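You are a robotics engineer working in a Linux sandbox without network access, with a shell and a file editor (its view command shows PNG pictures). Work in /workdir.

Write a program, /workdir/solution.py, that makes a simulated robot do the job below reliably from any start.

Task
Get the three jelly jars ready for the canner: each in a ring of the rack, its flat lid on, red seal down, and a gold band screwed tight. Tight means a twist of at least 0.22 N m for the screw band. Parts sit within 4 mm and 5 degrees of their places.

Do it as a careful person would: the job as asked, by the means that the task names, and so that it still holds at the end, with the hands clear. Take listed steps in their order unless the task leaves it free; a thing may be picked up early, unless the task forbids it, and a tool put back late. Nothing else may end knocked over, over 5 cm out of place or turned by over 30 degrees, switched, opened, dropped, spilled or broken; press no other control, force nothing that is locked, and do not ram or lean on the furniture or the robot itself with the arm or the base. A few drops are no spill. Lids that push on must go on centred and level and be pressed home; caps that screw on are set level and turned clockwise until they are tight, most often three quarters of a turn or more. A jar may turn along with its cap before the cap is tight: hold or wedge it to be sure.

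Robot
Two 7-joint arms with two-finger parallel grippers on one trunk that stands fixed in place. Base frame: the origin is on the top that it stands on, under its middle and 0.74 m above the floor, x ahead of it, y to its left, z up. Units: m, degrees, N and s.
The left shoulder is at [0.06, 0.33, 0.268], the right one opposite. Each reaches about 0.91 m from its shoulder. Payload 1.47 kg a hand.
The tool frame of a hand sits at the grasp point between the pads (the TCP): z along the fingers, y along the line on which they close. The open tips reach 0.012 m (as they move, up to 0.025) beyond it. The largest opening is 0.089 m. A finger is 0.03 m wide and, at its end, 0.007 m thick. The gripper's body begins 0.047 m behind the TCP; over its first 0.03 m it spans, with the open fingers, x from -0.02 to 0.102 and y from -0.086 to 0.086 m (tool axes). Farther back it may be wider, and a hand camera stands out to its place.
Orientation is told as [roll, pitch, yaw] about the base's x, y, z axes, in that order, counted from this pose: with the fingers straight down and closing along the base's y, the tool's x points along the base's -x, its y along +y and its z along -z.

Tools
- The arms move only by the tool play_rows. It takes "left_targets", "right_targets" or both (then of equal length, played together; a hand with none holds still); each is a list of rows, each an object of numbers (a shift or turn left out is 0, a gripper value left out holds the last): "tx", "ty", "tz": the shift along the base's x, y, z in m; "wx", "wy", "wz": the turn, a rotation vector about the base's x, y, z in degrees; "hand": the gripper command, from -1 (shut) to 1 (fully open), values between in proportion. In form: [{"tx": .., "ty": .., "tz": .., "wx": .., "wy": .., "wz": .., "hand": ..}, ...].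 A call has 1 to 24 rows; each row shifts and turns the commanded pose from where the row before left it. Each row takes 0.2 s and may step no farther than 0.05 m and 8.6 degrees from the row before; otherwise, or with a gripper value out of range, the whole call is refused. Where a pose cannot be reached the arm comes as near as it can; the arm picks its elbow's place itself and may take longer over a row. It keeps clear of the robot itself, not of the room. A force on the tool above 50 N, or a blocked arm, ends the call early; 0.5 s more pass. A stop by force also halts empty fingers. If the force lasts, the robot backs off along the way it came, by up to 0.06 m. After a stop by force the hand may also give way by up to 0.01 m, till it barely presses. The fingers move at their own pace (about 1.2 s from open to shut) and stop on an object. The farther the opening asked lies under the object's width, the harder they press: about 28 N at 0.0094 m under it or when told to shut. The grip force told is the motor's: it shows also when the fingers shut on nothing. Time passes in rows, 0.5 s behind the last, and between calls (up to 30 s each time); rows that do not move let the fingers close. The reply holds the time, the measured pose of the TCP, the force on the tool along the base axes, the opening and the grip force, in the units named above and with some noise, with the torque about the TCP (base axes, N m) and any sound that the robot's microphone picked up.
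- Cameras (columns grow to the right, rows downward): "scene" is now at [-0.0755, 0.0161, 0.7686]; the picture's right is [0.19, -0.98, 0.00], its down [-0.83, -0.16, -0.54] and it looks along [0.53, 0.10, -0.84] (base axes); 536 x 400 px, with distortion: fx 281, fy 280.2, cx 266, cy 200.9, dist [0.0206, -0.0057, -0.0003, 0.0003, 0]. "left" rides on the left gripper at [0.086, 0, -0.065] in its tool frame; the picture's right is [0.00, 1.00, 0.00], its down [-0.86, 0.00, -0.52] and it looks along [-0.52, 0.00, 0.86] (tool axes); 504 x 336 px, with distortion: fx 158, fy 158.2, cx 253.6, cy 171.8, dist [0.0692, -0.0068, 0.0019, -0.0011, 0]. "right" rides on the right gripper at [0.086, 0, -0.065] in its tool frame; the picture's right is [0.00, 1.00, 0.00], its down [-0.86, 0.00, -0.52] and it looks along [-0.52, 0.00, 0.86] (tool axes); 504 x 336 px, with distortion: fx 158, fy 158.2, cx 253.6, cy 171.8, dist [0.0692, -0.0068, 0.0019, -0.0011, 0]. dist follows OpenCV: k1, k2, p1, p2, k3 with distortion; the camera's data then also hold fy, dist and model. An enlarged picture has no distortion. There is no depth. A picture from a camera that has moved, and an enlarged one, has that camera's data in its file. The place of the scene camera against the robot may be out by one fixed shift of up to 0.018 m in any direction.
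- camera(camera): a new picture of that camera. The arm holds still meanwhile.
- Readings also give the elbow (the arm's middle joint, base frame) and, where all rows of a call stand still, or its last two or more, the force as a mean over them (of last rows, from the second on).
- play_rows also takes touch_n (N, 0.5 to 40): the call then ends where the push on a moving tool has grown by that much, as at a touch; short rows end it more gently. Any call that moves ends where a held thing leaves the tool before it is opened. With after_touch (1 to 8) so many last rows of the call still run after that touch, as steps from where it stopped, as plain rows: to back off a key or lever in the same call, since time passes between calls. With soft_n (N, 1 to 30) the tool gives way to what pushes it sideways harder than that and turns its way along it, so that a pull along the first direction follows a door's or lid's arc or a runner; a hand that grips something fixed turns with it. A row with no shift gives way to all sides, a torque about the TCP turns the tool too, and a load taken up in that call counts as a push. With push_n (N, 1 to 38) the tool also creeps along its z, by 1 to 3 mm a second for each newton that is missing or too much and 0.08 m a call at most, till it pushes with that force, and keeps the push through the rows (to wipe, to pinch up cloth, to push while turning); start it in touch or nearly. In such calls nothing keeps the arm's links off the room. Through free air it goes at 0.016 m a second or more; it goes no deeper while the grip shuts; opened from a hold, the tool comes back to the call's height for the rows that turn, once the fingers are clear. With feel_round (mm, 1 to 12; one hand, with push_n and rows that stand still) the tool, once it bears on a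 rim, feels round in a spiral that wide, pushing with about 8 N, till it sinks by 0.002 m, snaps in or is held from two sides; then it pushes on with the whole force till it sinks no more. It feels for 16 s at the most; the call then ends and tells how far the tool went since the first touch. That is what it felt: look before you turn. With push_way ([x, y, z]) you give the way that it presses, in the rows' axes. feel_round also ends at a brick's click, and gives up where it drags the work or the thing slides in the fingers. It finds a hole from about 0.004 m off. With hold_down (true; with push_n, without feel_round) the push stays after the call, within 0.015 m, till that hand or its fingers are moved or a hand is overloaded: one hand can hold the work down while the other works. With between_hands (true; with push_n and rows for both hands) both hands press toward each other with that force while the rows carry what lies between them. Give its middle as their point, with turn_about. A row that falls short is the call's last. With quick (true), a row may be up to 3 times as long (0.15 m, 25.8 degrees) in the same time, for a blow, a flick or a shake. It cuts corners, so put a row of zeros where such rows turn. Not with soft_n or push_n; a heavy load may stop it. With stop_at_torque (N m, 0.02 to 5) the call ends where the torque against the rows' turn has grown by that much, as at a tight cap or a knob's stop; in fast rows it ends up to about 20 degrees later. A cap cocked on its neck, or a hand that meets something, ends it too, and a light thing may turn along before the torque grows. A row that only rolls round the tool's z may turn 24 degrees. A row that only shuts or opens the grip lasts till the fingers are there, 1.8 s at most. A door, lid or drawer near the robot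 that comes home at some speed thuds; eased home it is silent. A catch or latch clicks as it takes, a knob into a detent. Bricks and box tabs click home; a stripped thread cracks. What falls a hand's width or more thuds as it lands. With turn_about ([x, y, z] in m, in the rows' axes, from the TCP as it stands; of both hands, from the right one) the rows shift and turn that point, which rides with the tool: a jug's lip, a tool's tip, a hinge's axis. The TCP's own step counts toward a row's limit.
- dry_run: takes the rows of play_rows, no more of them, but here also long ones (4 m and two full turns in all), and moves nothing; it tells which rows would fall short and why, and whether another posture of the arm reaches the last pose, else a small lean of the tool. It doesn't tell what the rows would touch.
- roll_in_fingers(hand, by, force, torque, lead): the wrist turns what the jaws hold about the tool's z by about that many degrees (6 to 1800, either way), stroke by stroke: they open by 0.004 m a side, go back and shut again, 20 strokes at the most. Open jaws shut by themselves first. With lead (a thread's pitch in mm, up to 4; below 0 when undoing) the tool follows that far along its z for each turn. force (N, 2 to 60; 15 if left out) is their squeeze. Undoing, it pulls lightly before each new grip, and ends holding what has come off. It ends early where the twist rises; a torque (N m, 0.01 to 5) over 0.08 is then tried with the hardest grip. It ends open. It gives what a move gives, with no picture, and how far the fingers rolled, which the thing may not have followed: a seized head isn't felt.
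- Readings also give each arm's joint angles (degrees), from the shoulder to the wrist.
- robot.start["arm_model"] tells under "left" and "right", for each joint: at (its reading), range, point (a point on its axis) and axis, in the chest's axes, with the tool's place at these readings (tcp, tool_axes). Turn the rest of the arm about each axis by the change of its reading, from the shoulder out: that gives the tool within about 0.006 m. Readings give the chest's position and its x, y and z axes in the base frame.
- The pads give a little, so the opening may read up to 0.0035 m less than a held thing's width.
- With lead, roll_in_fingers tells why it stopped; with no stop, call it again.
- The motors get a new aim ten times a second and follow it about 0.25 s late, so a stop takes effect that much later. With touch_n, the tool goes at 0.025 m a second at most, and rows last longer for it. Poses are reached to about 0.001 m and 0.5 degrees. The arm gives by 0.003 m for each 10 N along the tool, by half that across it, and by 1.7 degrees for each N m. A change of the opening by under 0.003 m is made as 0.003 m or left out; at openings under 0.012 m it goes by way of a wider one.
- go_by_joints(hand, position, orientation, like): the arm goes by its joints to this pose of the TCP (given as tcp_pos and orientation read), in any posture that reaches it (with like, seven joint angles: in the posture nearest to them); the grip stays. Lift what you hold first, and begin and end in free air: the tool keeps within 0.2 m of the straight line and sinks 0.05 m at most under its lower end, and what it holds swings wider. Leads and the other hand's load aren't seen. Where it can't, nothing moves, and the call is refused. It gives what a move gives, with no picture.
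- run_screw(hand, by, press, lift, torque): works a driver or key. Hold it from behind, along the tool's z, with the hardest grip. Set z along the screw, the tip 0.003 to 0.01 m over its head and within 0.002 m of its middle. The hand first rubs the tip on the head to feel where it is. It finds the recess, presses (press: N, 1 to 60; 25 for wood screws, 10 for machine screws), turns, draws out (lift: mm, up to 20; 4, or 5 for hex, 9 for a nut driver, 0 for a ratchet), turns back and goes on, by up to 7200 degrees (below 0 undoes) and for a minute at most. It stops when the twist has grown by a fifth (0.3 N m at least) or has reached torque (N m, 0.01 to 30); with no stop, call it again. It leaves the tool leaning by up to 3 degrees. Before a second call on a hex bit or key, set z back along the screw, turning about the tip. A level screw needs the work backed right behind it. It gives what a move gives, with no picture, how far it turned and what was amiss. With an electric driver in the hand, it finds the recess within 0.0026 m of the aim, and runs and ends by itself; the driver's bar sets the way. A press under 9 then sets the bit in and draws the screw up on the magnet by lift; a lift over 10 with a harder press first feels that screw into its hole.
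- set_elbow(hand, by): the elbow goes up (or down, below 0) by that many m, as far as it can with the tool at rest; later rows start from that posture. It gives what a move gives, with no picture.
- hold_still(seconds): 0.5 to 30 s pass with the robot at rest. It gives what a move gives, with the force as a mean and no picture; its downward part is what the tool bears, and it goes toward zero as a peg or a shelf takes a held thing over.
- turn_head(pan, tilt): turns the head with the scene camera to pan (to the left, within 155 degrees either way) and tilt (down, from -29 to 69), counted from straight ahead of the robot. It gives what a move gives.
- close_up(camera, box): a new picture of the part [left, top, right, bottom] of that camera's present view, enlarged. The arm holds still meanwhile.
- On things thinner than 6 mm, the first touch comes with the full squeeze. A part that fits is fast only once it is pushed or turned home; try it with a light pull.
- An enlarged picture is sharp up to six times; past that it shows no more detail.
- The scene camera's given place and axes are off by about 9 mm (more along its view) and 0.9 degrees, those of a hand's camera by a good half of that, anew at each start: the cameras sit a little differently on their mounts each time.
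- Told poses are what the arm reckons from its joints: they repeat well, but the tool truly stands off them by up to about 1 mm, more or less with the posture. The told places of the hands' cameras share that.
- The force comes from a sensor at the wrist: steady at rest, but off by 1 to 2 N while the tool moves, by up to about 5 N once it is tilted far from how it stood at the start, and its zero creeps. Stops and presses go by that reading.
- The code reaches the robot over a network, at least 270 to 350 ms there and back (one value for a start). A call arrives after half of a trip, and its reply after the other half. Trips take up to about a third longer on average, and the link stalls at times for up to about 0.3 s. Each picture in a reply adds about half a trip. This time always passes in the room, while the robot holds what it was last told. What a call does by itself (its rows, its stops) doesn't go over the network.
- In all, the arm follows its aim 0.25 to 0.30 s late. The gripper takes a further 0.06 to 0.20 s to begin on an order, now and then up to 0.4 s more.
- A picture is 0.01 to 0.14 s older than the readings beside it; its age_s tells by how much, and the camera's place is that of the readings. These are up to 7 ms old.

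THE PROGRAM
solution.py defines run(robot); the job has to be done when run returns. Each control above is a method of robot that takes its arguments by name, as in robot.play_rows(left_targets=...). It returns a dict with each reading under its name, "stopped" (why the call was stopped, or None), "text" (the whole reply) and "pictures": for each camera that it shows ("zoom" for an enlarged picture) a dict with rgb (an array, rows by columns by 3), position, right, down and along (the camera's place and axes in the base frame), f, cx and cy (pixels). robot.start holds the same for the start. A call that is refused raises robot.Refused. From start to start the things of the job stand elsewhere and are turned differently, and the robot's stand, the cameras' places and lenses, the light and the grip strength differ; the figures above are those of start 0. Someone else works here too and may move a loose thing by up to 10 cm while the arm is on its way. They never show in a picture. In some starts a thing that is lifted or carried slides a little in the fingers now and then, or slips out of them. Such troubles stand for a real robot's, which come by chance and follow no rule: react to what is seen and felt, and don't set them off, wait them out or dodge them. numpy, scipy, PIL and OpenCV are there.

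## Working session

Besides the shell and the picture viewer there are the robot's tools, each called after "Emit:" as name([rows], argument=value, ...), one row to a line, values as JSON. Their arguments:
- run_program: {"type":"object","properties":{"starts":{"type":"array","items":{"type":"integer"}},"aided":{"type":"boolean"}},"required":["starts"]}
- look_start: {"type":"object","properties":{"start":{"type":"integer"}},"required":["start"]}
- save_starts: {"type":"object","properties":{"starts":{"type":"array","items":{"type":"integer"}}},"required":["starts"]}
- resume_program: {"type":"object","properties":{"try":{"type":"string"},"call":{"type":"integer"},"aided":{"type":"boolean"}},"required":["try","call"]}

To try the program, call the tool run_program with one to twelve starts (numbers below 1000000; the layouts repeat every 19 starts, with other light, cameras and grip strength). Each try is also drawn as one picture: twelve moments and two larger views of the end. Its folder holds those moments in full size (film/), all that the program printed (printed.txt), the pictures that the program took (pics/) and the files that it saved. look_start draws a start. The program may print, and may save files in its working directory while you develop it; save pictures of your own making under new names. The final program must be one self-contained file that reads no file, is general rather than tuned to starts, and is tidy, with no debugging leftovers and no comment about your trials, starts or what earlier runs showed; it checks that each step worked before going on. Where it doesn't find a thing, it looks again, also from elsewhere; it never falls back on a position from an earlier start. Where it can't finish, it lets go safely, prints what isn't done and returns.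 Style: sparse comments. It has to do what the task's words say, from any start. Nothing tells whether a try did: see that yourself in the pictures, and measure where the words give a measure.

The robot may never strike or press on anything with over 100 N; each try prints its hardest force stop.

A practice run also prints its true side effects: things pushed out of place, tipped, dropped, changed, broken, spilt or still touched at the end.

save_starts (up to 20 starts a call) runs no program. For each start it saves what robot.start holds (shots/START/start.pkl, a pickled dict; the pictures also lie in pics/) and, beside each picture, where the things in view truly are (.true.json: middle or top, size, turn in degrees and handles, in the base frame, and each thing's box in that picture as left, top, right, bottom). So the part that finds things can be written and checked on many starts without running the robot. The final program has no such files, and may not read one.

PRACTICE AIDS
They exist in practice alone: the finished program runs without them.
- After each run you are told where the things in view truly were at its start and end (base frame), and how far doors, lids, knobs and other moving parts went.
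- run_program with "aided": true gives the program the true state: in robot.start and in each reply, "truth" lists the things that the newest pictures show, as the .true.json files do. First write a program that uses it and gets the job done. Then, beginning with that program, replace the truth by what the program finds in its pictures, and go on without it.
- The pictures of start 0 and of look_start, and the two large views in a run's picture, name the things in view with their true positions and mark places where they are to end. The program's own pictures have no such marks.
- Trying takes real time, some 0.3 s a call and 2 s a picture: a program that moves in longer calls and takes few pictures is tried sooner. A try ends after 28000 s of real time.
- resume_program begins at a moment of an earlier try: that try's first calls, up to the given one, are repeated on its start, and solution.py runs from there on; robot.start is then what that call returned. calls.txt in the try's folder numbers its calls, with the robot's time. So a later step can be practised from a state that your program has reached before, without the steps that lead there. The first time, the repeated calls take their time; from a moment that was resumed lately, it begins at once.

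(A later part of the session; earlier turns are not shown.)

View /workdir/runs/011_start0/film.png

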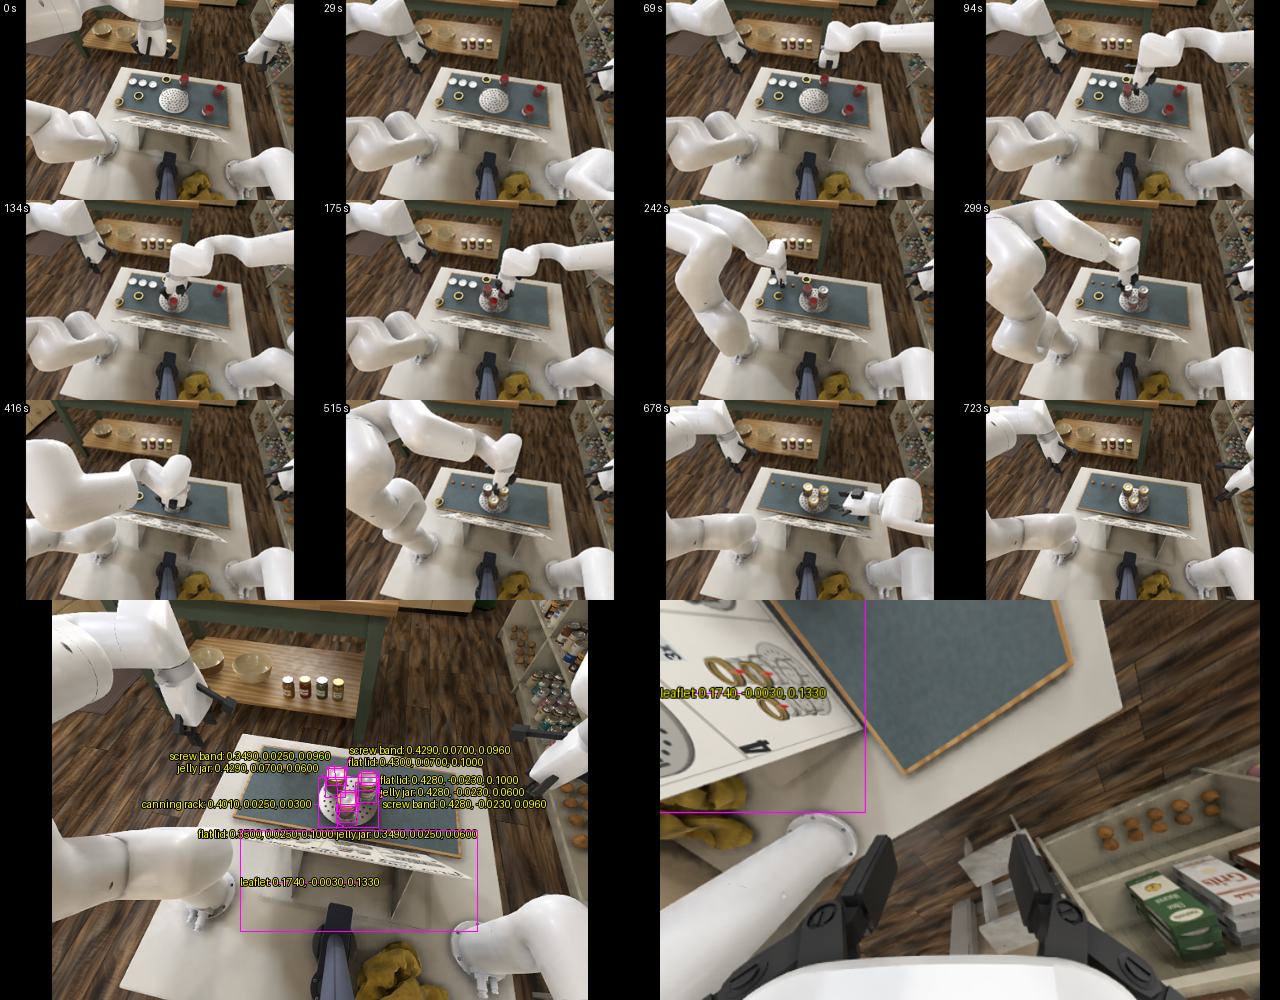

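```bash
cd /workdir && cut -c1-260 runs/011_start0/trace.txt | sed -n '1,110p'
```

```text
1 play_rows move<reach<travel {} t3.5 l [0.379, 0.3995, 0.2599] [0.1, 0.2, 89.8] F[-0.1, -0.3, -0.1] T[0.04, -0.01, 0.0] w0.0888 g0.0 q[9, -31, -18, 139, -10, 71, -93]  
2 play_rows move<reach<travel {} t7.2 r [0.3809, -0.4, 0.2606] [0.0, 0.0, -90.3] F[0.3, 0.0, 0.0] T[0.01, 0.03, -0.01] w0.0888 g0.1 q[45, -44, -44, 137, -30, 79, -74]  
3 close_up survey<work<run {'camera': 'scene', 'box': [141, 110, 289, 255]}
4 close_up survey<work<run {'camera': 'scene', 'box': [289, 129, 455, 283]}
5 play_rows move<reach<travel {} t11.7 l [0.4131, 0.0403, 0.1901] [0.0, -0.2, 50.3] F[-0.1, 0.3, -0.1] T[-0.04, -0.01, 0.0] w0.0888 g0.1 q[34, 0, 5, 124, 0, 57, -90]  
6 close_up look<calibrate<work {'camera': 'left', 'box': [174, 28, 333, 198]}
7 play_rows move<reach<travel {} t15.3 l [0.3899, 0.0424, 0.1902] [-0.1, -0.2, 119.8] F[-0.2, 0.0, -0.1] T[0.0, -0.03, 0.0] w0.0888 g0.1 q[33, -4, 8, 127, 0, 56, -19]  
8 close_up look<calibrate<work {'camera': 'left', 'box': [174, 28, 333, 198]}
9 play_rows move<reach<travel {} t19.1 l [0.3801, 0.0221, 0.1908] [0.1, 0.3, -169.8] F[0.1, 0.0, 0.0] T[0.0, 0.02, 0.01] w0.0888 g0.1 q[32, -3, 12, 126, 0, 56, 54]  
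10 close_up look<calibrate<work {'camera': 'left', 'box': [175, 30, 332, 198]}
11 play_rows move<reach<travel {} t23.0 l [0.3965, 0.0044, 0.1893] [-0.1, 0.0, -100.1] F[0.0, 0.1, 0.2] T[-0.02, 0.01, 0.0] w0.0888 g0.0 q[32, 2, 13, 121, 0, 57, 124]  
12 close_up look<calibrate<work {'camera': 'left', 'box': [174, 28, 333, 198]}
13 play_rows move<reach<travel {} t29.4 l [0.3796, 0.4005, 0.2587] [-0.1, 0.1, 89.9] F[0.1, -0.1, 0.1] T[0.0, 0.02, 0.0] w0.0888 g0.1 q[36, -39, -39, 138, -24, 76, -80]  
14 play_rows move<reach<travel {} t30.6 l [0.3796, 0.4006, 0.2593] [-0.1, 0.0, 90.1] F[-0.1, 0.1, -0.1] T[-0.01, -0.03, 0.01] w0.0888 g0.1 q[36, -39, -38, 138, -24, 76, -80]  
15 play_rows move<reach<travel {} t34.1 r [0.4125, 0.01, 0.1897] [0.0, 0.1, -49.8] F[0.2, 0.0, -0.2] T[0.0, 0.02, 0.0] w0.0888 g0.1 q[79, 7, -36, 116, 5, 58, -90]  
16 close_up look<calibrate<work {'camera': 'right', 'box': [173, 30, 333, 200]}
17 play_rows move<reach<travel {} t38.2 r [0.39, 0.0069, 0.1906] [0.0, 0.1, -119.9] F[0.3, 0.2, 0.0] T[-0.03, 0.05, 0.0] w0.0888 g0.0 q[80, 3, -36, 120, 2, 57, -16]  
18 close_up look<calibrate<work {'camera': 'right', 'box': [173, 28, 332, 199]}
19 play_rows move<reach<travel {} t41.9 r [0.3799, 0.0279, 0.1891] [0.0, -0.2, 169.8] F[0.2, 0.1, 0.0] T[-0.02, 0.03, 0.0] w0.0888 g0.0 q[81, 5, -34, 118, 4, 57, 56]  
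20 close_up look<calibrate<work {'camera': 'right', 'box': [172, 27, 333, 199]}
21 play_rows move<reach<travel {} t45.9 r [0.3963, 0.0456, 0.1908] [0.2, -0.1, 100.1] F[0.0, 0.1, 0.0] T[-0.01, 0.01, -0.01] w0.0888 g0.1 q[87, 11, -41, 113, 9, 59, 122]  
22 close_up look<calibrate<work {'camera': 'right', 'box': [173, 27, 332, 198]}
23 play_rows move<reach<travel {} t52.1 r [0.3811, -0.4018, 0.2586] [0.0, 0.2, -90.0] F[0.0, 0.2, 0.1] T[-0.03, 0.0, 0.0] w0.0888 g0.0 q[73, -71, -53, 134, -50, 101, -53]  
24 play_rows move<reach<travel {} t53.4 r [0.381, -0.4012, 0.2586] [-0.1, 0.0, -90.1] F[0.1, 0.3, 0.2] T[-0.05, 0.0, 0.0] w0.0888 g0.1 q[74, -71, -53, 134, -50, 101, -53]  
25 close_up survey<work<run {'camera': 'scene', 'box': [141, 110, 289, 255]}
26 close_up survey<work<run {'camera': 'scene', 'box': [289, 129, 455, 283]}
27 play_rows move<reach<travel {} t58.0 r [0.3997, 0.0247, 0.1908] [-0.2, 0.0, -150.0] F[0.0, -0.1, 0.1] T[0.01, -0.01, 0.0] w0.0888 g0.1 q[159, -18, -107, 115, -20, 61, 31]  
28 close_up look<work<run {'camera': 'right', 'box': [178, 53, 329, 210]}
29 play_rows move<reach<travel {} t62.5 r [0.3796, -0.4008, 0.2599] [0.0, 0.2, -90.2] F[0.0, 0.2, -0.1] T[-0.02, 0.01, 0.0] w0.0888 g0.0 q[73, -71, -53, 134, -50, 101, -53]  
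30 close_up survey<work<run {'camera': 'scene', 'box': [141, 110, 289, 255]}
31 close_up survey<work<run {'camera': 'scene', 'box': [289, 129, 455, 283]}
   # yaw (0.02475, -175)
32 play_rows move<reach<travel {} t67.2 r [0.5371, -0.0169, 0.1601] [0.2, -0.1, -174.9] F[0.1, 0.2, 0.3] T[-0.02, 0.02, 0.0] w0.08 g0.0 q[164, -40, -117, 96, -38, 68, 52]  
        jar [0.537, -0.018, 0.052] y-171.0 t0
33 close_up look<fetch<work {'camera': 'right', 'box': [191, 93, 316, 219]}
34 play_rows move<reach<fetch {} t69.2 r [0.537, -0.0181, 0.1323] [-0.2, 0.0, -175.0] F[0.2, 0.1, 0.2] T[-0.01, 0.03, 0.01] w0.08 g0.0 q[164, -42, -118, 98, -40, 65, 53]  
        jar [0.537, -0.018, 0.052] y-171.0 t0
35 close_up look<fetch<work {'camera': 'right', 'box': [191, 108, 315, 232]}
36 play_rows move<fetch<work {'touch_n': 4} t73.7 r [0.5368, -0.0182, 0.068] [-0.2, 0.0, -175.0] F[0.0, 0.1, 0.4] T[-0.01, 0.0, -0.01] w0.08 g0.0 q[167, -47, -123, 101, -46, 59, 56]  
        jar [0.537, -0.018, 0.052] y-171.0 t0
37 play_rows grip<fetch<work {} t75.9 r [0.5367, -0.0179, 0.0683] [0.2, 0.1, -175.0] F[0.3, 0.1, 0.1] T[0.04, 0.01, 0.0] w0.058 g27.1 q[167, -47, -123, 101, -46, 59, 57]  
        jar [0.537, -0.018, 0.052] y-171.0 t0
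38 close_up look<in_hand<fetch {'camera': 'right', 'box': [166, 140, 340, 328]}
   # in hand jar [ 0.0003 -0.0001 -0.0003] 0
   # yaw (np.float64(0.024999998254668535), -175)
39 play_rows move<reach<travel {} t80.2 r [0.4267, 0.0704, 0.1117] [-0.1, 0.0, -175.1] F[0.0, 0.2, -2.4] T[-0.04, 0.0, 0.01] w0.058 g27.1 q[173, -42, -115, 106, -43, 61, 71]  
        jar [0.427, 0.07, 0.096] y-171.0 t0
40 play_rows move<reach<travel {} t81.7 r [0.4265, 0.0713, 0.1117] [-0.1, 0.0, -175.1] F[0.0, 0.1, -2.5] T[-0.01, 0.0, 0.01] w0.058 g27.7 q[173, -42, -115, 106, -43, 61, 71]  
        jar [0.427, 0.071, 0.096] y-171.0 t0
41 close_up look<in_hand<deliver {'camera': 'right', 'box': [167, 140, 340, 328]}
   # in hand jar [ 0.0005 -0.0003 -0.0007] 0
42 play_rows move<deliver<work {'touch_n': 4} t86.1 r [0.4267, 0.0712, 0.0763] [0.1, 0.0, -174.6] F[0.1, 0.1, -2.1] T[-0.04, 0.01, -0.01] w0.058 g27.3 q[174, -47, -116, 107, -50, 60, 74] stopped in row 15 (right hand): the force on the tool changed by as much 
        jar [0.427, 0.071, 0.06] y-171.0 t0
43 close_up look<in_hand<deliver {'camera': 'right', 'box': [167, 140, 340, 328]}
   # in hand jar [ 0.0003 -0.0002 -0.0003] 0
44 play_rows grip<deliver<work {} t88.2 r [0.4267, 0.0714, 0.0764] [0.0, -0.1, -174.6] F[0.2, 0.2, 0.1] T[-0.04, 0.05, 0.01] w0.0752 g0.1 q[174, -47, -116, 107, -50, 60, 74]  
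        jar [0.427, 0.071, 0.06] y-171.0 t0
45 play_rows move<reach<deliver {} t89.9 r [0.4256, 0.0707, 0.1512] [0.0, 0.0, -174.6] F[-0.1, 0.1, 0.1] T[-0.02, -0.02, 0.01] w0.0752 g0.0 q[170, -42, -108, 104, -43, 68, 70]  
        jar [0.427, 0.071, 0.06] y-171.0 t0
46 close_up look<deliver<work {'camera': 'right', 'box': [197, 132, 309, 245]}
47 play_rows move<reach<travel {} t93.6 r [0.3844, -0.0026, 0.17] [0.1, -0.1, -120.2] F[0.0, 0.0, 0.0] T[0.0, 0.01, 0.0] w0.0752 g0.0 q[145, -45, -86, 121, -48, 71, 21]  
48 close_up look<inspect<work {'camera': 'right', 'box': [187, 0, 318, 137]}
49 play_rows move<reach<travel {} t96.2 r [0.3999, 0.024, 0.1898] [0.2, 0.0, -150.0] F[0.0, 0.1, 0.1] T[-0.01, 0.01, 0.0] w0.0752 g0.0 q[153, -39, -92, 113, -42, 71, 46]  
50 close_up look<work<run {'camera': 'right', 'box': [176, 53, 328, 210]}
51 play_rows move<reach<travel {} t100.7 r [0.3798, -0.3993, 0.2603] [0.1, -0.1, -90.1] F[-0.1, 0.1, 0.1] T[-0.01, 0.0, 0.0] w0.0752 g0.0 q[83, -82, -51, 132, -56, 112, -45]  
52 close_up survey<work<run {'camera': 'scene', 'box': [141, 110, 289, 255]}
53 close_up survey<work<run {'camera': 'scene', 'box': [289, 129, 455, 283]}
   # yaw (0.025, -150)
54 play_rows move<reach<travel {} t104.9 r [0.3433, -0.1692, 0.1603] [-0.3, 0.0, -149.9] F[0.1, 0.2, 0.2] T[-0.03, 0.02, 0.0] w0.08 g0.1 q[101, -56, -63, 147, -50, 74, 41]  
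        jar [0.343, -0.17, 0.052] y-164.0 t0
55 close_up look<fetch<work {'camera': 'right', 'box': [192, 94, 317, 219]}
56 play_rows move<reach<fetch {} t106.9 r [0.3431, -0.1708, 0.1319] [0.1, 0.0, -150.0] F[-0.1, 0.1, 0.2] T[-0.02, 0.0, 0.0] w0.08 g0.1 q[102, -55, -68, 150, -54, 70, 42]  
        jar [0.343, -0.17, 0.052] y-164.0 t0
57 play_rows move<reach<fetch {} t108.4 r [0.3427, -0.1699, 0.1319] [0.1, 0.0, -149.9] F[0.0, 0.0, 0.3] T[0.01, 0.0, 0.0] w0.08 g0.1 q[102, -55, -68, 150, -54, 70, 42]  
        jar [0.343, -0.17, 0.052] y-164.0 t0
58 close_up look<fetch<work {'camera': 'right', 'box': [191, 108, 315, 232]}
59 play_rows move<fetch<work {'touch_n': 4} t112.8 r [0.3427, -0.1695, 0.0684] [0.1, 0.0, -149.9] F[0.1, 0.0, 0.2] T[-0.01, 0.04, 0.01] w0.08 g0.0 q[107, -51, -82, 152, -63, 60, 45]  
        jar [0.343, -0.17, 0.052] y-164.0 t0
60 play_rows grip<fetch<work {} t115.0 r [0.3429, -0.1696, 0.0685] [0.1, 0.0, -149.9] F[0.2, -0.1, 0.4] T[0.01, 0.05, 0.01] w0.058 g27.3 q[107, -51, -82, 152, -63, 60, 45]  
        jar [0.343, -0.17, 0.052] y-164.0 t0
61 close_up look<in_hand<fetch {'camera': 'right', 'box': [167, 140, 340, 328]}
   # in hand jar [ 0.0001 -0.0004 -0.0005] 0
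   # yaw (np.float64(0.024999), -150)
62 play_rows move<reach<travel {} t119.7 r [0.3469, 0.0256, 0.1117] [-0.3, 0.1, -150.4] F[0.2, -0.1, -2.5] T[0.01, 0.03, 0.0] w0.058 g27.4 q[154, -43, -96, 126, -50, 61, 57]  
        jar [0.347, 0.026, 0.095] y-165.0 t0
63 play_rows move<reach<travel {} t121.2 r [0.3468, 0.0245, 0.1118] [0.2, -0.1, -149.9] F[0.2, -0.2, -2.5] T[0.04, 0.03, 0.0] w0.058 g27.3 q[154, -43, -96, 126, -50, 62, 57]  
        jar [0.347, 0.024, 0.096] y-164.0 t0
64 close_up look<in_hand<deliver {'camera': 'right', 'box': [166, 140, 340, 328]}
   # in hand jar [ 0.0002 -0.0005 -0.0008] 0
65 play_rows move<reach<deliver {} t123.4 r [0.3474, 0.0257, 0.1121] [0.2, -0.1, -149.9] F[0.0, -0.2, -2.5] T[0.04, 0.01, -0.01] w0.058 g27.3 q[155, -43, -96, 125, -50, 62, 57]  
        jar [0.347, 0.026, 0.096] y-164.0 t0
66 play_rows move<reach<deliver {} t124.9 r [0.3463, 0.0256, 0.1124] [0.2, -0.1, -149.9] F[0.2, -0.1, -2.5] T[0.02, 0.04, -0.01] w0.058 g27.7 q[154, -43, -96, 125, -50, 62, 57]  
        jar [0.346, 0.025, 0.096] y-164.0 t0
67 play_rows move<reach<deliver {} t126.4 r [0.3472, 0.0256, 0.1116] [0.2, -0.1, -149.9] F[0.1, 0.1, -2.3] T[-0.01, 0.02, -0.01] w0.058 g27.2 q[155, -43, -96, 125, -50, 62, 57]  
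        jar [0.347, 0.025, 0.095] y-164.0 t0
68 play_rows move<deliver<work {'touch_n': 4} t130.1 r [0.3466, 0.0262, 0.0763] [0.2, -0.1, -149.8] F[-0.2, 0.2, -1.7] T[-0.01, 0.02, 0.0] w0.058 g27.5 q[158, -44, -102, 126, -54, 58, 59] stopped in row 14 (right hand): the force on the tool changed by as much
        jar [0.347, 0.026, 0.06] y-164.0 t0
69 close_up look<in_hand<deliver {'camera': 'right', 'box': [166, 140, 340, 328]}
   # in hand jar [ 0.0004 -0.0002 -0.0003] 0
70 play_rows grip<deliver<work {} t132.2 r [0.3472, 0.0254, 0.0763] [-0.1, 0.0, -149.9] F[0.0, 0.0, 0.1] T[0.0, 0.0, -0.01] w0.0752 g0.1 q[158, -44, -102, 127, -54, 57, 59]  
        jar [0.348, 0.026, 0.06] y-164.0 t0
71 play_rows move<reach<deliver {} t133.9 r [0.3467, 0.0256, 0.1513] [-0.1, 0.0, -149.9] F[0.0, 0.0, 0.0] T[0.0, 0.0, 0.0] w0.0752 g0.0 q[151, -40, -90, 124, -45, 65, 54]  
        jar [0.348, 0.026, 0.06] y-164.0 t0
72 close_up look<deliver<work {'camera': 'right', 'box': [198, 133, 310, 245]}
73 play_rows move<reach<travel {} t137.1 r [0.2616, 0.0246, 0.1699] [0.1, 0.1, 179.9] F[0.2, 0.1, 0.3] T[-0.02, 0.03, 0.0] w0.0752 g0.0 q[141, -32, -74, 133, -36, 62, 88]  
74 close_up look<inspect<work {'camera': 'right', 'box': [187, 0, 318, 136]}
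75 play_rows move<reach<travel {} t139.7 r [0.4001, 0.0248, 0.1897] [-0.2, -0.2, -150.1] F[0.1, 0.2, 0.3] T[-0.03, 0.02, 0.0] w0.0752 g0.1 q[153, -41, -91, 113, -44, 72, 47]  
76 close_up look<work<run {'camera': 'right', 'box': [177, 53, 329, 210]}
77 play_rows move<reach<travel {} t144.3 r [0.38, -0.3994, 0.2608] [-0.1, 0.3, -89.9] F[0.2, 0.4, 0.2] T[-0.04, 0.03, 0.0] w0.0752 g0.1 q[84, -84, -51, 132, -57, 114, -45]  
78 close_up survey<work<run {'camera': 'scene', 'box': [141, 110, 289, 255]}
```

```bash
cd /workdir && python3 - <<'E'
import pickle
L=pickle.load(open('runs/011_start0/log.pkl','rb'))
last=None
for e in L:
    t=[t['centre'] for t in e['truth'] if t['name']=='leaflet']
    if t and t!=last: print(e['n'],e['name'],e['who'],t,e['state']['left_tcp_pos'],e['state']['right_tcp_pos'],e['state']['left_elbow'],e['state']['right_elbow']); last=t
E
cut -c1-250 runs/011_start0/trace.txt | grep -n "" | sed -n '/:1[01][0-9] /,$p' | grep -v close_up | sed -n '1,60p' | cut -d: -f2-
```

```text
5 play_rows ['call', 'move', 'reach', 'travel'] [[0.16, 0.028, 0.133]] [0.4131, 0.0403, 0.1901] [0.3808, -0.4, 0.2605] [0.1, 0.297, 0.561] [-0.038, -0.482, 0.504]
229 play_rows ['call', 'move', 'reach', 'travel'] [[0.165, 0.029, 0.133]] [0.2605, 0.0243, 0.1705] [0.3793, -0.3998, 0.2604] [-0.0549, 0.2781, 0.5382] [0.0779, -0.6221, 0.3231]
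231 play_rows ['call', 'move', 'reach', 'travel'] [[0.169, 0.031, 0.133]] [0.3859, 0.2433, 0.16] [0.3793, -0.3996, 0.2604] [-0.004, 0.2969, 0.5569] [0.0779, -0.6221, 0.3231]
233 play_rows ['call', 'move', 'reach', 'fetch'] [[0.17, 0.031, 0.133]] [0.385, 0.2422, 0.0668] [0.3793, -0.3997, 0.2604] [0.0701, 0.307, 0.5649] [0.0779, -0.6221, 0.3231]
236 play_rows ['call', 'move', 'fetch', 'work'] [[0.171, 0.031, 0.133]] [0.3851, 0.2428, 0.0356] [0.3793, -0.3996, 0.2604] [0.106, 0.315, 0.5619] [0.0779, -0.6221, 0.3231]
239 play_rows ['call', 'move', 'reach', 'travel'] [[0.172, 0.031, 0.133]] [0.3483, 0.0258, 0.1375] [0.3794, -0.3996, 0.2604] [0.0781, 0.29, 0.5619] [0.0779, -0.6221, 0.3231]
249 play_rows ['call', 'move', 'reach', 'travel'] [[0.187, 0.031, 0.142]] [0.3475, 0.0272, 0.1496] [0.3794, -0.3996, 0.2604] [-0.0119, 0.203, 0.5281] [0.0779, -0.622, 0.3242]
252 play_rows ['call', 'move', 'screw', 'work'] [[0.189, 0.029, 0.143]] [0.3485, 0.0257, 0.1172] [0.3793, -0.3996, 0.2604] [-0.0011, 0.1939, 0.526] [0.0779, -0.622, 0.3242]
254 play_rows ['call', 'move', 'screw', 'work'] [[0.19, 0.027, 0.143]] [0.3493, 0.0242, 0.1166] [0.3793, -0.3996, 0.2604] [0.073, 0.267, 0.559] [0.0779, -0.622, 0.3242]
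255 play_rows ['call', 'move', 'screw', 'work'] [[0.178, 0.009, 0.133]] [0.3493, 0.0247, 0.1154] [0.3793, -0.3996, 0.2604] [0.0921, 0.2849, 0.561] [0.0779, -0.622, 0.3242]
285 play_rows ['call', 'move', 'reach', 'travel'] [[0.177, 0.006, 0.133]] [0.429, 0.0692, 0.1374] [0.3793, -0.3997, 0.2604] [0.253, 0.4469, 0.4619] [0.077, -0.6219, 0.3241]
291 play_rows ['call', 'grip', 'deliver', 'work'] [[0.177, 0.005, 0.133]] [0.4285, 0.07, 0.1174] [0.3794, -0.3996, 0.2604] [0.258, 0.4461, 0.458] [0.077, -0.6219, 0.3251]
294 play_rows ['call', 'move', 'reach', 'travel'] [[0.174, -0.003, 0.133]] [0.3841, -0.0044, 0.1713] [0.3793, -0.3996, 0.2604] [0.14, 0.311, 0.5539] [0.077, -0.6219, 0.3251]
101 play_rows move<reach<travel {} t188.3 r [0.379, -0.4002, 0.2605] [0.2, -0.1, -90.0] F[0.3, 0.2, 0.4] T[-0.03, 0.07, 0.0] w0.0752 g0.0 q[86, -86, -50, 132, -58, 116, -43]  
102 play_rows move<reach<travel {} t189.9 l [0.3794, 0.4003, 0.2602] [-0.1, 0.0, 90.1] F[0.0, -0.3, 0.5] T[0.05, -0.01, 0.01] w0.0888 g0.0 q[36, -39, -38, 138, -24, 76, -80]  
105 play_rows move<reach<travel {} t194.0 l [0.3844, 0.0526, 0.1696] [-0.2, -0.1, 119.9] F[0.0, 0.0, 0.1] T[0.01, 0.0, 0.0] w0.0888 g0.0 q[50, -4, -9, 132, -1, 52, -19]  
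   # yaw (0.024550000000000002, 105)
107 play_rows move<reach<travel {} t196.7 l [0.4854, 0.1765, 0.1597] [0.4, 0.2, 105.1] F[0.1, -0.2, 0.2] T[0.04, 0.01, 0.01] w0.07 g0.1 q[39, 2, -19, 127, 1, 52, -56]  
        lid [0.485, 0.175, 0.03] y90.0 t0
109 play_rows move<reach<fetch {} t199.3 l [0.4844, 0.1745, 0.0729] [-0.1, -0.1, 105.0] F[0.0, 0.0, 0.2] T[0.01, 0.0, 0.01] w0.07 g0.0 q[42, 12, -22, 132, 7, 37, -60]  
        lid [0.485, 0.175, 0.03] y90.0 t0
110 play_rows move<reach<fetch {} t200.7 l [0.4854, 0.1745, 0.0719] [-0.1, -0.1, 105.0] F[-0.1, -0.4, 0.2] T[0.07, -0.02, 0.01] w0.07 g0.0 q[42, 12, -22, 132, 7, 37, -60]  
        lid [0.485, 0.175, 0.03] y90.0 t0
111 play_rows move<reach<fetch {} t202.2 l [0.4854, 0.1755, 0.0721] [-0.1, -0.1, 105.0] F[-0.3, -0.4, 0.3] T[0.06, -0.05, 0.01] w0.07 g0.0 q[42, 12, -22, 132, 7, 37, -60]  
        lid [0.485, 0.175, 0.03] y90.0 t0
113 play_rows move<fetch<work {'touch_n': 4} t205.0 l [0.4849, 0.1746, 0.047] [0.1, 0.3, 105.0] F[0.2, -0.2, 0.0] T[0.03, 0.02, 0.01] w0.07 g0.1 q[40, 15, -20, 132, 10, 33, -62]  
        lid [0.485, 0.175, 0.03] y90.0 t0
114 play_rows grip<fetch<work {} t206.5 l [0.4849, 0.1746, 0.0473] [0.1, 0.3, 105.0] F[-0.1, -0.2, 0.3] T[0.04, 0.02, 0.0] w0.052 g17.0 q[40, 15, -20, 132, 10, 33, -62]  
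        lid [0.485, 0.175, 0.03] y90.0 t0
   # in hand lid [0.0001 0.0004 0.0003] 0
   # yaw (np.float64(0.02494999738199948), 110)
116 play_rows move<reach<travel {} t211.8 l [0.4262, -0.0198, 0.1337] [0.0, 0.1, 109.7] F[0.2, -0.1, -0.1] T[0.03, 0.03, 0.01] w0.052 g17.6 q[56, 14, -14, 117, 4, 50, -30]  
        lid [0.426, -0.02, 0.116] y95.0 t0 | jar [0.427, -0.02, 0.06] y21.0 t0
117 play_rows move<reach<travel {} t213.3 l [0.4272, -0.0197, 0.1335] [0.0, -0.4, 110.2] F[-0.1, -0.5, 0.1] T[0.08, -0.01, 0.01] w0.052 g17.1 q[57, 14, -14, 116, 4, 51, -29]  
        lid [0.427, -0.019, 0.116] y95.0 t1 | jar [0.427, -0.02, 0.06] y21.0 t0
118 play_rows move<reach<travel {} t214.8 l [0.4275, -0.0205, 0.1335] [0.0, 0.1, 110.2] F[-0.2, -0.1, 0.1] T[0.02, -0.03, 0.0] w0.052 g17.5 q[56, 14, -14, 116, 4, 50, -29]  
        lid [0.427, -0.02, 0.116] y96.0 t0 | jar [0.427, -0.02, 0.06] y21.0 t0
   # in hand lid [-0.0005  0.0005  0.0001] 0
120 play_rows move<deliver<work {'touch_n': 2} t217.6 l [0.4276, -0.021, 0.1213] [0.0, 0.0, 109.7] F[0.2, 0.3, 1.1] T[0.04, 0.01, 0.01] w0.052 g17.4 q[56, 15, -13, 117, 5, 48, -30] stopped in row 7 (left hand): the force on the tool changed by as muc
        lid [0.428, -0.021, 0.104] y95.0 t0 | jar [0.427, -0.021, 0.06] y21.0 t0
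   # in hand lid [0.0004 0.     0.0003] 0
122 play_rows grip<deliver<work {} t219.7 l [0.4275, -0.0203, 0.1212] [0.0, 0.1, 109.7] F[0.3, -0.3, 0.4] T[0.06, 0.04, 0.01] w0.068 g0.0 q[56, 15, -13, 117, 5, 48, -30]  
        lid [0.427, -0.02, 0.1] y97.0 t0 | jar [0.427, -0.021, 0.06] y21.0 t0
123 play_rows move<reach<deliver {} t221.2 l [0.4275, -0.02, 0.1563] [0.0, 0.1, 109.7] F[0.1, -0.2, -0.2] T[0.02, 0.01, 0.0] w0.068 g0.0 q[56, 12, -13, 115, 3, 54, -29]  
        lid [0.427, -0.02, 0.1] y97.0 t0 | jar [0.427, -0.021, 0.06] y21.0 t0
125 play_rows move<reach<travel {} t224.1 l [0.3832, 0.0529, 0.1698] [0.2, -0.1, 120.4] F[-0.2, -0.3, 0.2] T[0.05, -0.04, 0.01] w0.068 g0.1 q[55, -4, -14, 132, -1, 53, -18]  
127 play_rows move<reach<travel {} t228.1 l [0.3794, 0.4009, 0.2599] [-0.1, 0.1, 89.8] F[0.3, -0.3, 0.1] T[0.05, 0.04, 0.0] w0.068 g0.0 q[39, -41, -40, 138, -26, 77, -78]  
130 play_rows move<reach<travel {} t232.9 l [0.261, 0.0243, 0.1702] [0.1, 0.1, 179.7] F[-0.2, -0.3, -0.1] T[0.05, -0.04, 0.0] w0.068 g0.1 q[39, -17, 17, 143, 6, 53, 52]  
   # yaw (0.024550000000000002, 105)
132 play_rows move<reach<travel {} t236.7 l [0.4852, 0.2444, 0.16] [-0.2, 0.0, 105.1] F[-0.2, -0.2, 0.0] T[0.02, -0.02, 0.0] w0.0708 g0.0 q[28, -2, -16, 131, -1, 51, -63]  
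        lid [0.485, 0.243, 0.03] y90.0 t0
134 play_rows move<reach<fetch {} t239.2 l [0.4852, 0.2428, 0.0723] [-0.1, -0.1, 105.1] F[-0.1, -0.3, 0.1] T[0.04, -0.03, 0.0] w0.0708 g0.1 q[27, 8, -15, 136, 4, 36, -66]  
        lid [0.485, 0.243, 0.03] y90.0 t0
136 play_rows move<fetch<work {'touch_n': 4} t242.1 l [0.4847, 0.2427, 0.0482] [-0.1, -0.1, 105.1] F[-0.1, -0.3, 0.0] T[0.05, -0.01, 0.0] w0.0708 g0.3 q[30, 12, -18, 136, 7, 32, -68]  
        lid [0.485, 0.243, 0.03] y90.0 t0
137 play_rows grip<fetch<work {} t243.8 l [0.4847, 0.2427, 0.0482] [0.0, -0.1, 105.1] F[-0.3, -0.1, 0.6] T[0.02, -0.01, 0.0] w0.052 g17.4 q[30, 12, -18, 136, 7, 32, -68]  
        lid [0.484, 0.243, 0.03] y90.0 t0
   # in hand lid [-0.0007  0.0003 -0.0006] 0
   # yaw (np.float64(0.024351), 170)
139 play_rows move<reach<travel {} t249.5 l [0.3483, 0.0253, 0.1327] [0.0, 0.0, 169.9] F[0.3, 0.0, -0.1] T[0.01, 0.04, 0.0] w0.052 g17.6 q[44, -2, 3, 136, 0, 46, 36]  
        jar [0.348, 0.026, 0.06] y-164.0 t0 | lid [0.348, 0.026, 0.115] y155.0 t0
140 play_rows move<reach<travel {} t250.9 l [0.3483, 0.0262, 0.134] [0.0, 0.0, 169.9] F[0.0, -0.2, -0.4] T[0.04, -0.02, 0.0] w0.052 g17.1 q[44, -2, 3, 136, 0, 46, 36]  
        jar [0.348, 0.026, 0.06] y-164.0 t0 | lid [0.348, 0.026, 0.116] y155.0 t0
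   # in hand lid [-0.0003 -0.0002 -0.0004] 0
142 play_rows move<deliver<work {'touch_n': 2} t253.7 l [0.3485, 0.0255, 0.1212] [0.0, 0.0, 169.9] F[0.0, -0.2, 0.6] T[0.0, 0.01, 0.01] w0.052 g16.9 q[43, 0, 3, 137, 0, 44, 36] stopped in row 7 (left hand): the force on the tool changed by as much as
        jar [0.348, 0.026, 0.06] y-164.0 t0 | lid [0.348, 0.026, 0.103] y155.0 t0
   # in hand lid [-0.0005  0.0005 -0.0006] 0
144 play_rows grip<deliver<work {} t255.9 l [0.3483, 0.0264, 0.121] [0.0, 0.0, 169.9] F[0.2, 0.0, -0.1] T[0.0, 0.03, 0.01] w0.068 g0.0 q[43, 0, 3, 137, 0, 44, 36]  
        jar [0.348, 0.026, 0.06] y-165.0 t0 | lid [0.348, 0.027, 0.1] y157.0 t0
145 play_rows move<reach<deliver {} t257.4 l [0.348, 0.0259, 0.1561] [0.0, 0.0, 169.9] F[0.0, -0.2, -0.2] T[0.04, 0.0, 0.01] w0.068 g0.1 q[43, -4, 3, 134, 0, 50, 36]  
        jar [0.348, 0.026, 0.06] y-165.0 t0 | lid [0.348, 0.027, 0.1] y157.0 t0
147 play_rows move<reach<travel {} t260.3 l [0.2613, 0.0262, 0.1698] [0.2, 0.2, -179.6] F[0.2, -0.2, -0.1] T[0.03, 0.03, 0.0] w0.068 g0.0 q[46, -16, 10, 144, 3, 52, 54]  
149 play_rows move<reach<travel {} t265.1 l [0.3802, 0.3998, 0.2601] [-0.1, -0.2, 89.9] F[0.0, -0.1, 0.1] T[0.01, -0.01, 0.0] w0.068 g0.0 q[46, -45, -45, 137, -30, 80, -73]  
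```

```bash
cd /workdir && cut -c1-330 runs/011_start0/trace.txt | grep -v close_up | sed -e 's/play_rows //; s/<work//' | awk '/^1[89][0-9] /{f=1} /^22[0-9] /{f=0} f'
```

```text
181 move<reach<travel {} t319.0 l [0.5491, 0.0969, 0.1592] [-0.2, -0.3, 155.1] F[0.2, -0.1, 0.1] T[0.01, 0.03, 0.0] w0.076 g0.0 q[48, 19, -25, 106, 9, 57, -6]  
        band [0.549, 0.097, 0.02] y-7.0 t0
183 move<reach<fetch {} t321.5 l [0.5491, 0.0972, 0.0676] [-0.1, 0.3, 155.1] F[0.1, -0.1, 0.6] T[0.0, 0.01, 0.0] w0.076 g0.0 q[46, 27, -22, 111, 14, 44, -9]  
        band [0.549, 0.097, 0.02] y-7.0 t0
184 move<reach<fetch {} t323.0 l [0.5491, 0.0972, 0.0674] [0.2, -0.1, 155.1] F[0.3, 0.3, 0.5] T[-0.05, 0.05, 0.0] w0.076 g0.0 q[45, 27, -22, 111, 14, 45, -9]  
        band [0.549, 0.097, 0.02] y-7.0 t0
186 move<fetch {'touch_n': 4} t326.1 l [0.549, 0.0964, 0.0354] [-0.1, 0.3, 154.7] F[0.3, -0.2, 0.3] T[0.01, 0.04, 0.0] w0.076 g0.1 q[44, 31, -20, 111, 16, 40, -10]  
        band [0.549, 0.097, 0.02] y-7.0 t0
187 grip<fetch {} t328.4 l [0.5488, 0.0965, 0.0354] [-0.1, 0.2, 154.7] F[0.4, -0.2, 0.5] T[0.02, 0.06, 0.0] w0.0584 g27.4 q[44, 31, -20, 111, 16, 40, -10]  
        band [0.549, 0.097, 0.02] y-7.0 t0
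   # in hand band [0.0002 0.0005 0.0001] 0
   # yaw (np.float64(0.024752998254668535), 130)
189 move<reach<travel {} t333.4 l [0.4278, -0.0204, 0.1375] [0.2, -0.2, 130.3] F[0.0, -0.4, 0.4] T[0.04, 0.0, 0.0] w0.0584 g27.1 q[58, 14, -15, 116, 5, 51, -10]  
        lid [0.427, -0.02, 0.1] y97.0 t0 | jar [0.427, -0.021, 0.06] y21.0 t0 | band [0.428, -0.02, 0.122] y-31.0 t0
190 move<reach<travel {} t334.9 l [0.4268, -0.0216, 0.1372] [-0.3, 0.1, 129.8] F[0.1, -0.1, -0.1] T[0.01, 0.02, 0.0] w0.0584 g27.9 q[58, 14, -15, 116, 4, 51, -9]  
        lid [0.427, -0.02, 0.1] y97.0 t0 | jar [0.427, -0.021, 0.06] y21.0 t0 | band [0.427, -0.022, 0.122] y-32.0 t0
191 move<reach<travel {} t336.6 l [0.4268, -0.0206, 0.1374] [0.1, -0.2, 130.3] F[0.1, -0.3, 0.0] T[0.02, 0.02, 0.0] w0.0584 g27.0 q[58, 14, -15, 116, 5, 51, -9]  
        lid [0.427, -0.02, 0.1] y97.0 t0 | jar [0.427, -0.021, 0.06] y21.0 t0 | band [0.427, -0.021, 0.122] y-31.0 t0
   # in hand band [ 0.0002 -0.0004  0.0001] 0
193 move<deliver {'touch_n': 2} t339.9 l [0.4274, -0.0212, 0.117] [0.0, 0.2, 130.0] F[0.6, 0.1, 0.0] T[-0.02, 0.0, 0.0] w0.0584 g27.6 q[57, 15, -14, 117, 5, 48, -10] stopped in row 9 (left hand): the force on the tool changed by as much as was asked; the c 
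        lid [0.427, -0.021, 0.1] y97.0 t0 | jar [0.427, -0.021, 0.06] y21.0 t0 | band [0.427, -0.021, 0.101] y-32.0 t0
   # in hand band [-0.0004  0.0002  0.0005] 0
195 grip<deliver {} t342.0 l [0.4274, -0.0213, 0.1169] [0.0, 0.2, 130.0] F[-0.1, -0.2, 0.1] T[0.02, -0.01, 0.0] w0.0724 g0.0 q[57, 16, -14, 117, 5, 48, -10]  
        lid [0.427, -0.021, 0.1] y97.0 t0 | jar [0.427, -0.021, 0.06] y21.0 t0 | band [0.427, -0.021, 0.101] y-32.0 t0
196 move<reach<deliver {} t343.5 l [0.4271, -0.0206, 0.1517] [0.0, 0.2, 130.0] F[-0.1, 0.0, 0.2] T[-0.02, -0.02, 0.0] w0.0724 g0.1 q[57, 12, -14, 115, 4, 53, -9]  
        lid [0.427, -0.021, 0.1] y97.0 t0 | jar [0.427, -0.021, 0.06] y21.0 t0 | band [0.427, -0.021, 0.101] y-32.0 t0
198 move<reach<travel {} t346.3 l [0.3837, 0.0529, 0.1699] [0.1, -0.1, 120.2] F[0.2, -0.3, 0.1] T[0.04, 0.03, 0.0] w0.0724 g0.0 q[55, -4, -15, 132, -1, 53, -18]  
200 move<reach<travel {} t352.6 l [0.4277, -0.0202, 0.1491] [-0.1, 0.3, -60.4] F[-0.1, 0.0, 0.2] T[-0.01, -0.01, -0.01] w0.0724 g0.0 q[62, 13, -20, 115, 6, 53, 159]  
        lid [0.427, -0.021, 0.1] y97.0 t0 | jar [0.427, -0.021, 0.06] y21.0 t0 | band [0.427, -0.021, 0.101] y-32.0 t0
201 move<reach<travel {} t353.8 l [0.4276, -0.0201, 0.1492] [-0.1, 0.3, -60.5] F[0.0, -0.1, 0.2] T[0.01, 0.0, 0.0] w0.0724 g0.0 q[62, 13, -20, 115, 6, 53, 159]  
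        lid [0.427, -0.021, 0.1] y97.0 t0 | jar [0.427, -0.021, 0.06] y21.0 t0 | band [0.427, -0.021, 0.101] y-32.0 t0
202 move<reach<travel {} t355.3 l [0.4269, -0.0212, 0.1501] [-0.3, -0.2, -60.0] F[-0.1, -0.1, 0.0] T[0.01, -0.02, 0.0] w0.0724 g0.0 q[62, 13, -20, 115, 6, 53, 160]  
        lid [0.427, -0.021, 0.1] y97.0 t0 | jar [0.427, -0.021, 0.06] y21.0 t0 | band [0.427, -0.021, 0.101] y-32.0 t0
203 move<reach<travel {} t356.8 l [0.4269, -0.0213, 0.15] [0.4, 0.1, -60.0] F[0.0, -0.3, 0.4] T[0.04, 0.0, 0.0] w0.0724 g0.1 q[63, 13, -20, 115, 5, 53, 160]  
        lid [0.427, -0.021, 0.1] y97.0 t0 | jar [0.427, -0.021, 0.06] y21.0 t0 | band [0.427, -0.021, 0.101] y-32.0 t0
205 move<screw {'touch_n': 4} t359.9 l [0.4269, -0.0208, 0.1175] [-0.3, -0.1, -60.0] F[0.0, -0.4, 0.2] T[0.05, 0.0, 0.0] w0.0724 g0.1 q[62, 16, -19, 117, 7, 48, 158]  
        lid [0.427, -0.021, 0.1] y97.0 t0 | jar [0.427, -0.021, 0.06] y21.0 t0 | band [0.427, -0.021, 0.101] y-32.0 t0
206 grip<screw {} t362.1 l [0.4268, -0.0208, 0.1177] [-0.2, -0.1, -60.0] F[-0.2, -0.2, 0.5] T[0.02, 0.0, 0.0] w0.0584 g27.1 q[62, 16, -19, 117, 7, 48, 158]  
        lid [0.427, -0.021, 0.1] y97.0 t0 | jar [0.427, -0.021, 0.06] y21.0 t0 | band [0.427, -0.021, 0.101] y-32.0 t0
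207 move<screw {'push_n': 7} t364.7 l [0.4277, -0.0222, 0.1167] [0.3, -0.3, -149.6] F[-0.5, 0.7, 7.9] T[0.12, 0.15, 0.0] w0.0584 g27.2 q[50, 15, -6, 117, 3, 48, 72]  
        lid [0.427, -0.022, 0.1] y82.0 t0 | jar [0.427, -0.022, 0.06] y6.0 t0 | band [0.427, -0.022, 0.1] y-121.0 t0
208 move<screw {'push_n': 7} t367.4 l [0.428, -0.0224, 0.1154] [-0.3, 0.7, 120.3] F[0.2, -0.3, 6.9] T[-0.06, 0.09, 0.01] w0.058 g27.1 q[38, 15, 6, 118, -2, 46, -14]  
        lid [0.428, -0.022, 0.1] y75.0 t0 | jar [0.428, -0.022, 0.06] y-2.0 t0 | band [0.428, -0.022, 0.099] y149.0 t0
209 move<screw {'push_n': 7} t370.1 l [0.4275, -0.0223, 0.1144] [-0.1, -0.3, 30.3] F[-0.4, -0.7, 6.6] T[-0.05, -0.07, 0.01] w0.058 g27.0 q[26, 16, 18, 117, -7, 47, -101]  
        lid [0.428, -0.022, 0.1] y73.0 t0 | jar [0.428, -0.022, 0.06] y-4.0 t0 | band [0.428, -0.022, 0.098] y60.0 t0
210 grip<screw {} t372.0 l [0.4275, -0.0221, 0.1144] [-0.1, -0.4, 30.2] F[-0.1, -0.1, 0.3] T[0.0, -0.02, 0.0] w0.072 g0.0 q[26, 16, 18, 117, -7, 47, -101]  
        lid [0.428, -0.022, 0.1] y72.0 t0 | jar [0.428, -0.022, 0.06] y-4.0 t0 | band [0.428, -0.022, 0.098] y60.0 t0
211 move<screw {} t373.7 l [0.4273, -0.0207, 0.1507] [0.1, -0.3, 30.2] F[0.0, -0.2, 0.1] T[0.02, 0.0, -0.01] w0.072 g0.0 q[26, 13, 19, 115, -6, 53, -102]  
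        lid [0.428, -0.022, 0.1] y72.0 t0 | jar [0.428, -0.022, 0.06] y-4.0 t0 | band [0.428, -0.022, 0.098] y60.0 t0
212 move<reach<travel {} t379.4 l [0.4268, -0.021, 0.1511] [0.0, 0.0, -139.1] F[0.0, 0.1, 0.0] T[-0.02, 0.0, 0.0] w0.072 g0.0 q[42, 12, 2, 115, -1, 53, 85]  
        lid [0.428, -0.022, 0.1] y72.0 t0 | jar [0.428, -0.022, 0.06] y-4.0 t0 | band [0.428, -0.022, 0.098] y60.0 t0
213 move<reach<travel {} t382.7 l [0.4272, -0.0207, 0.1508] [-0.1, -0.1, -59.8] F[0.2, -0.4, 0.2] T[0.06, 0.02, 0.0] w0.072 g0.1 q[48, 12, -4, 115, 1, 53, 163]  
        lid [0.428, -0.022, 0.1] y72.0 t0 | jar [0.428, -0.022, 0.06] y-4.0 t0 | band [0.428, -0.022, 0.098] y60.0 t0
214 move<reach<travel {} t384.2 l [0.4274, -0.0221, 0.1496] [-0.1, -0.1, -59.9] F[0.2, -0.3, 0.2] T[0.04, 0.02, 0.0] w0.072 g0.1 q[48, 12, -4, 115, 1, 52, 163]  
        lid [0.428, -0.022, 0.1] y72.0 t0 | jar [0.428, -0.022, 0.06] y-4.0 t0 | band [0.428, -0.022, 0.098] y60.0 t0
215 move<reach<travel {} t385.7 l [0.4282, -0.0221, 0.1505] [0.3, 0.0, -60.1] F[0.0, -0.2, 0.3] T[0.01, 0.0, -0.01] w0.072 g0.0 q[48, 12, -4, 115, 1, 53, 163]  
        lid [0.428, -0.022, 0.1] y72.0 t0 | jar [0.428, -0.022, 0.06] y-4.0 t0 | band [0.428, -0.022, 0.098] y60.0 t0
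217 move<screw {'touch_n': 4} t389.0 l [0.4277, -0.0223, 0.1143] [0.3, 0.0, -60.1] F[0.1, -0.3, -0.1] T[0.03, 0.0, 0.0] w0.072 g0.0 q[48, 16, -4, 117, 1, 47, 163]  
        lid [0.428, -0.022, 0.1] y72.0 t0 | jar [0.428, -0.022, 0.06] y-4.0 t0 | band [0.428, -0.022, 0.098] y60.0 t0
218 grip<screw {} t391.3 l [0.428, -0.0222, 0.1145] [0.0, 0.2, -60.1] F[0.0, 0.1, 0.6] T[-0.02, -0.01, 0.0] w0.058 g27.1 q[48, 16, -4, 117, 2, 48, 162]  
        lid [0.428, -0.022, 0.1] y73.0 t0 | jar [0.428, -0.021, 0.06] y-4.0 t0 | band [0.428, -0.021, 0.098] y60.0 t0
219 move<screw {'push_n': 7} t393.9 l [0.4278, -0.0224, 0.1134] [-0.2, -0.1, -150.1] F[-3.8, 2.5, 6.7] T[0.06, 0.07, 0.03] w0.058 g26.8 q[37, 16, 7, 117, -3, 48, 76]  
        lid [0.428, -0.022, 0.1] y68.0 t0 | jar [0.428, -0.022, 0.06] y-8.0 t0 | band [0.428, -0.022, 0.098] y-30.0 t0
```

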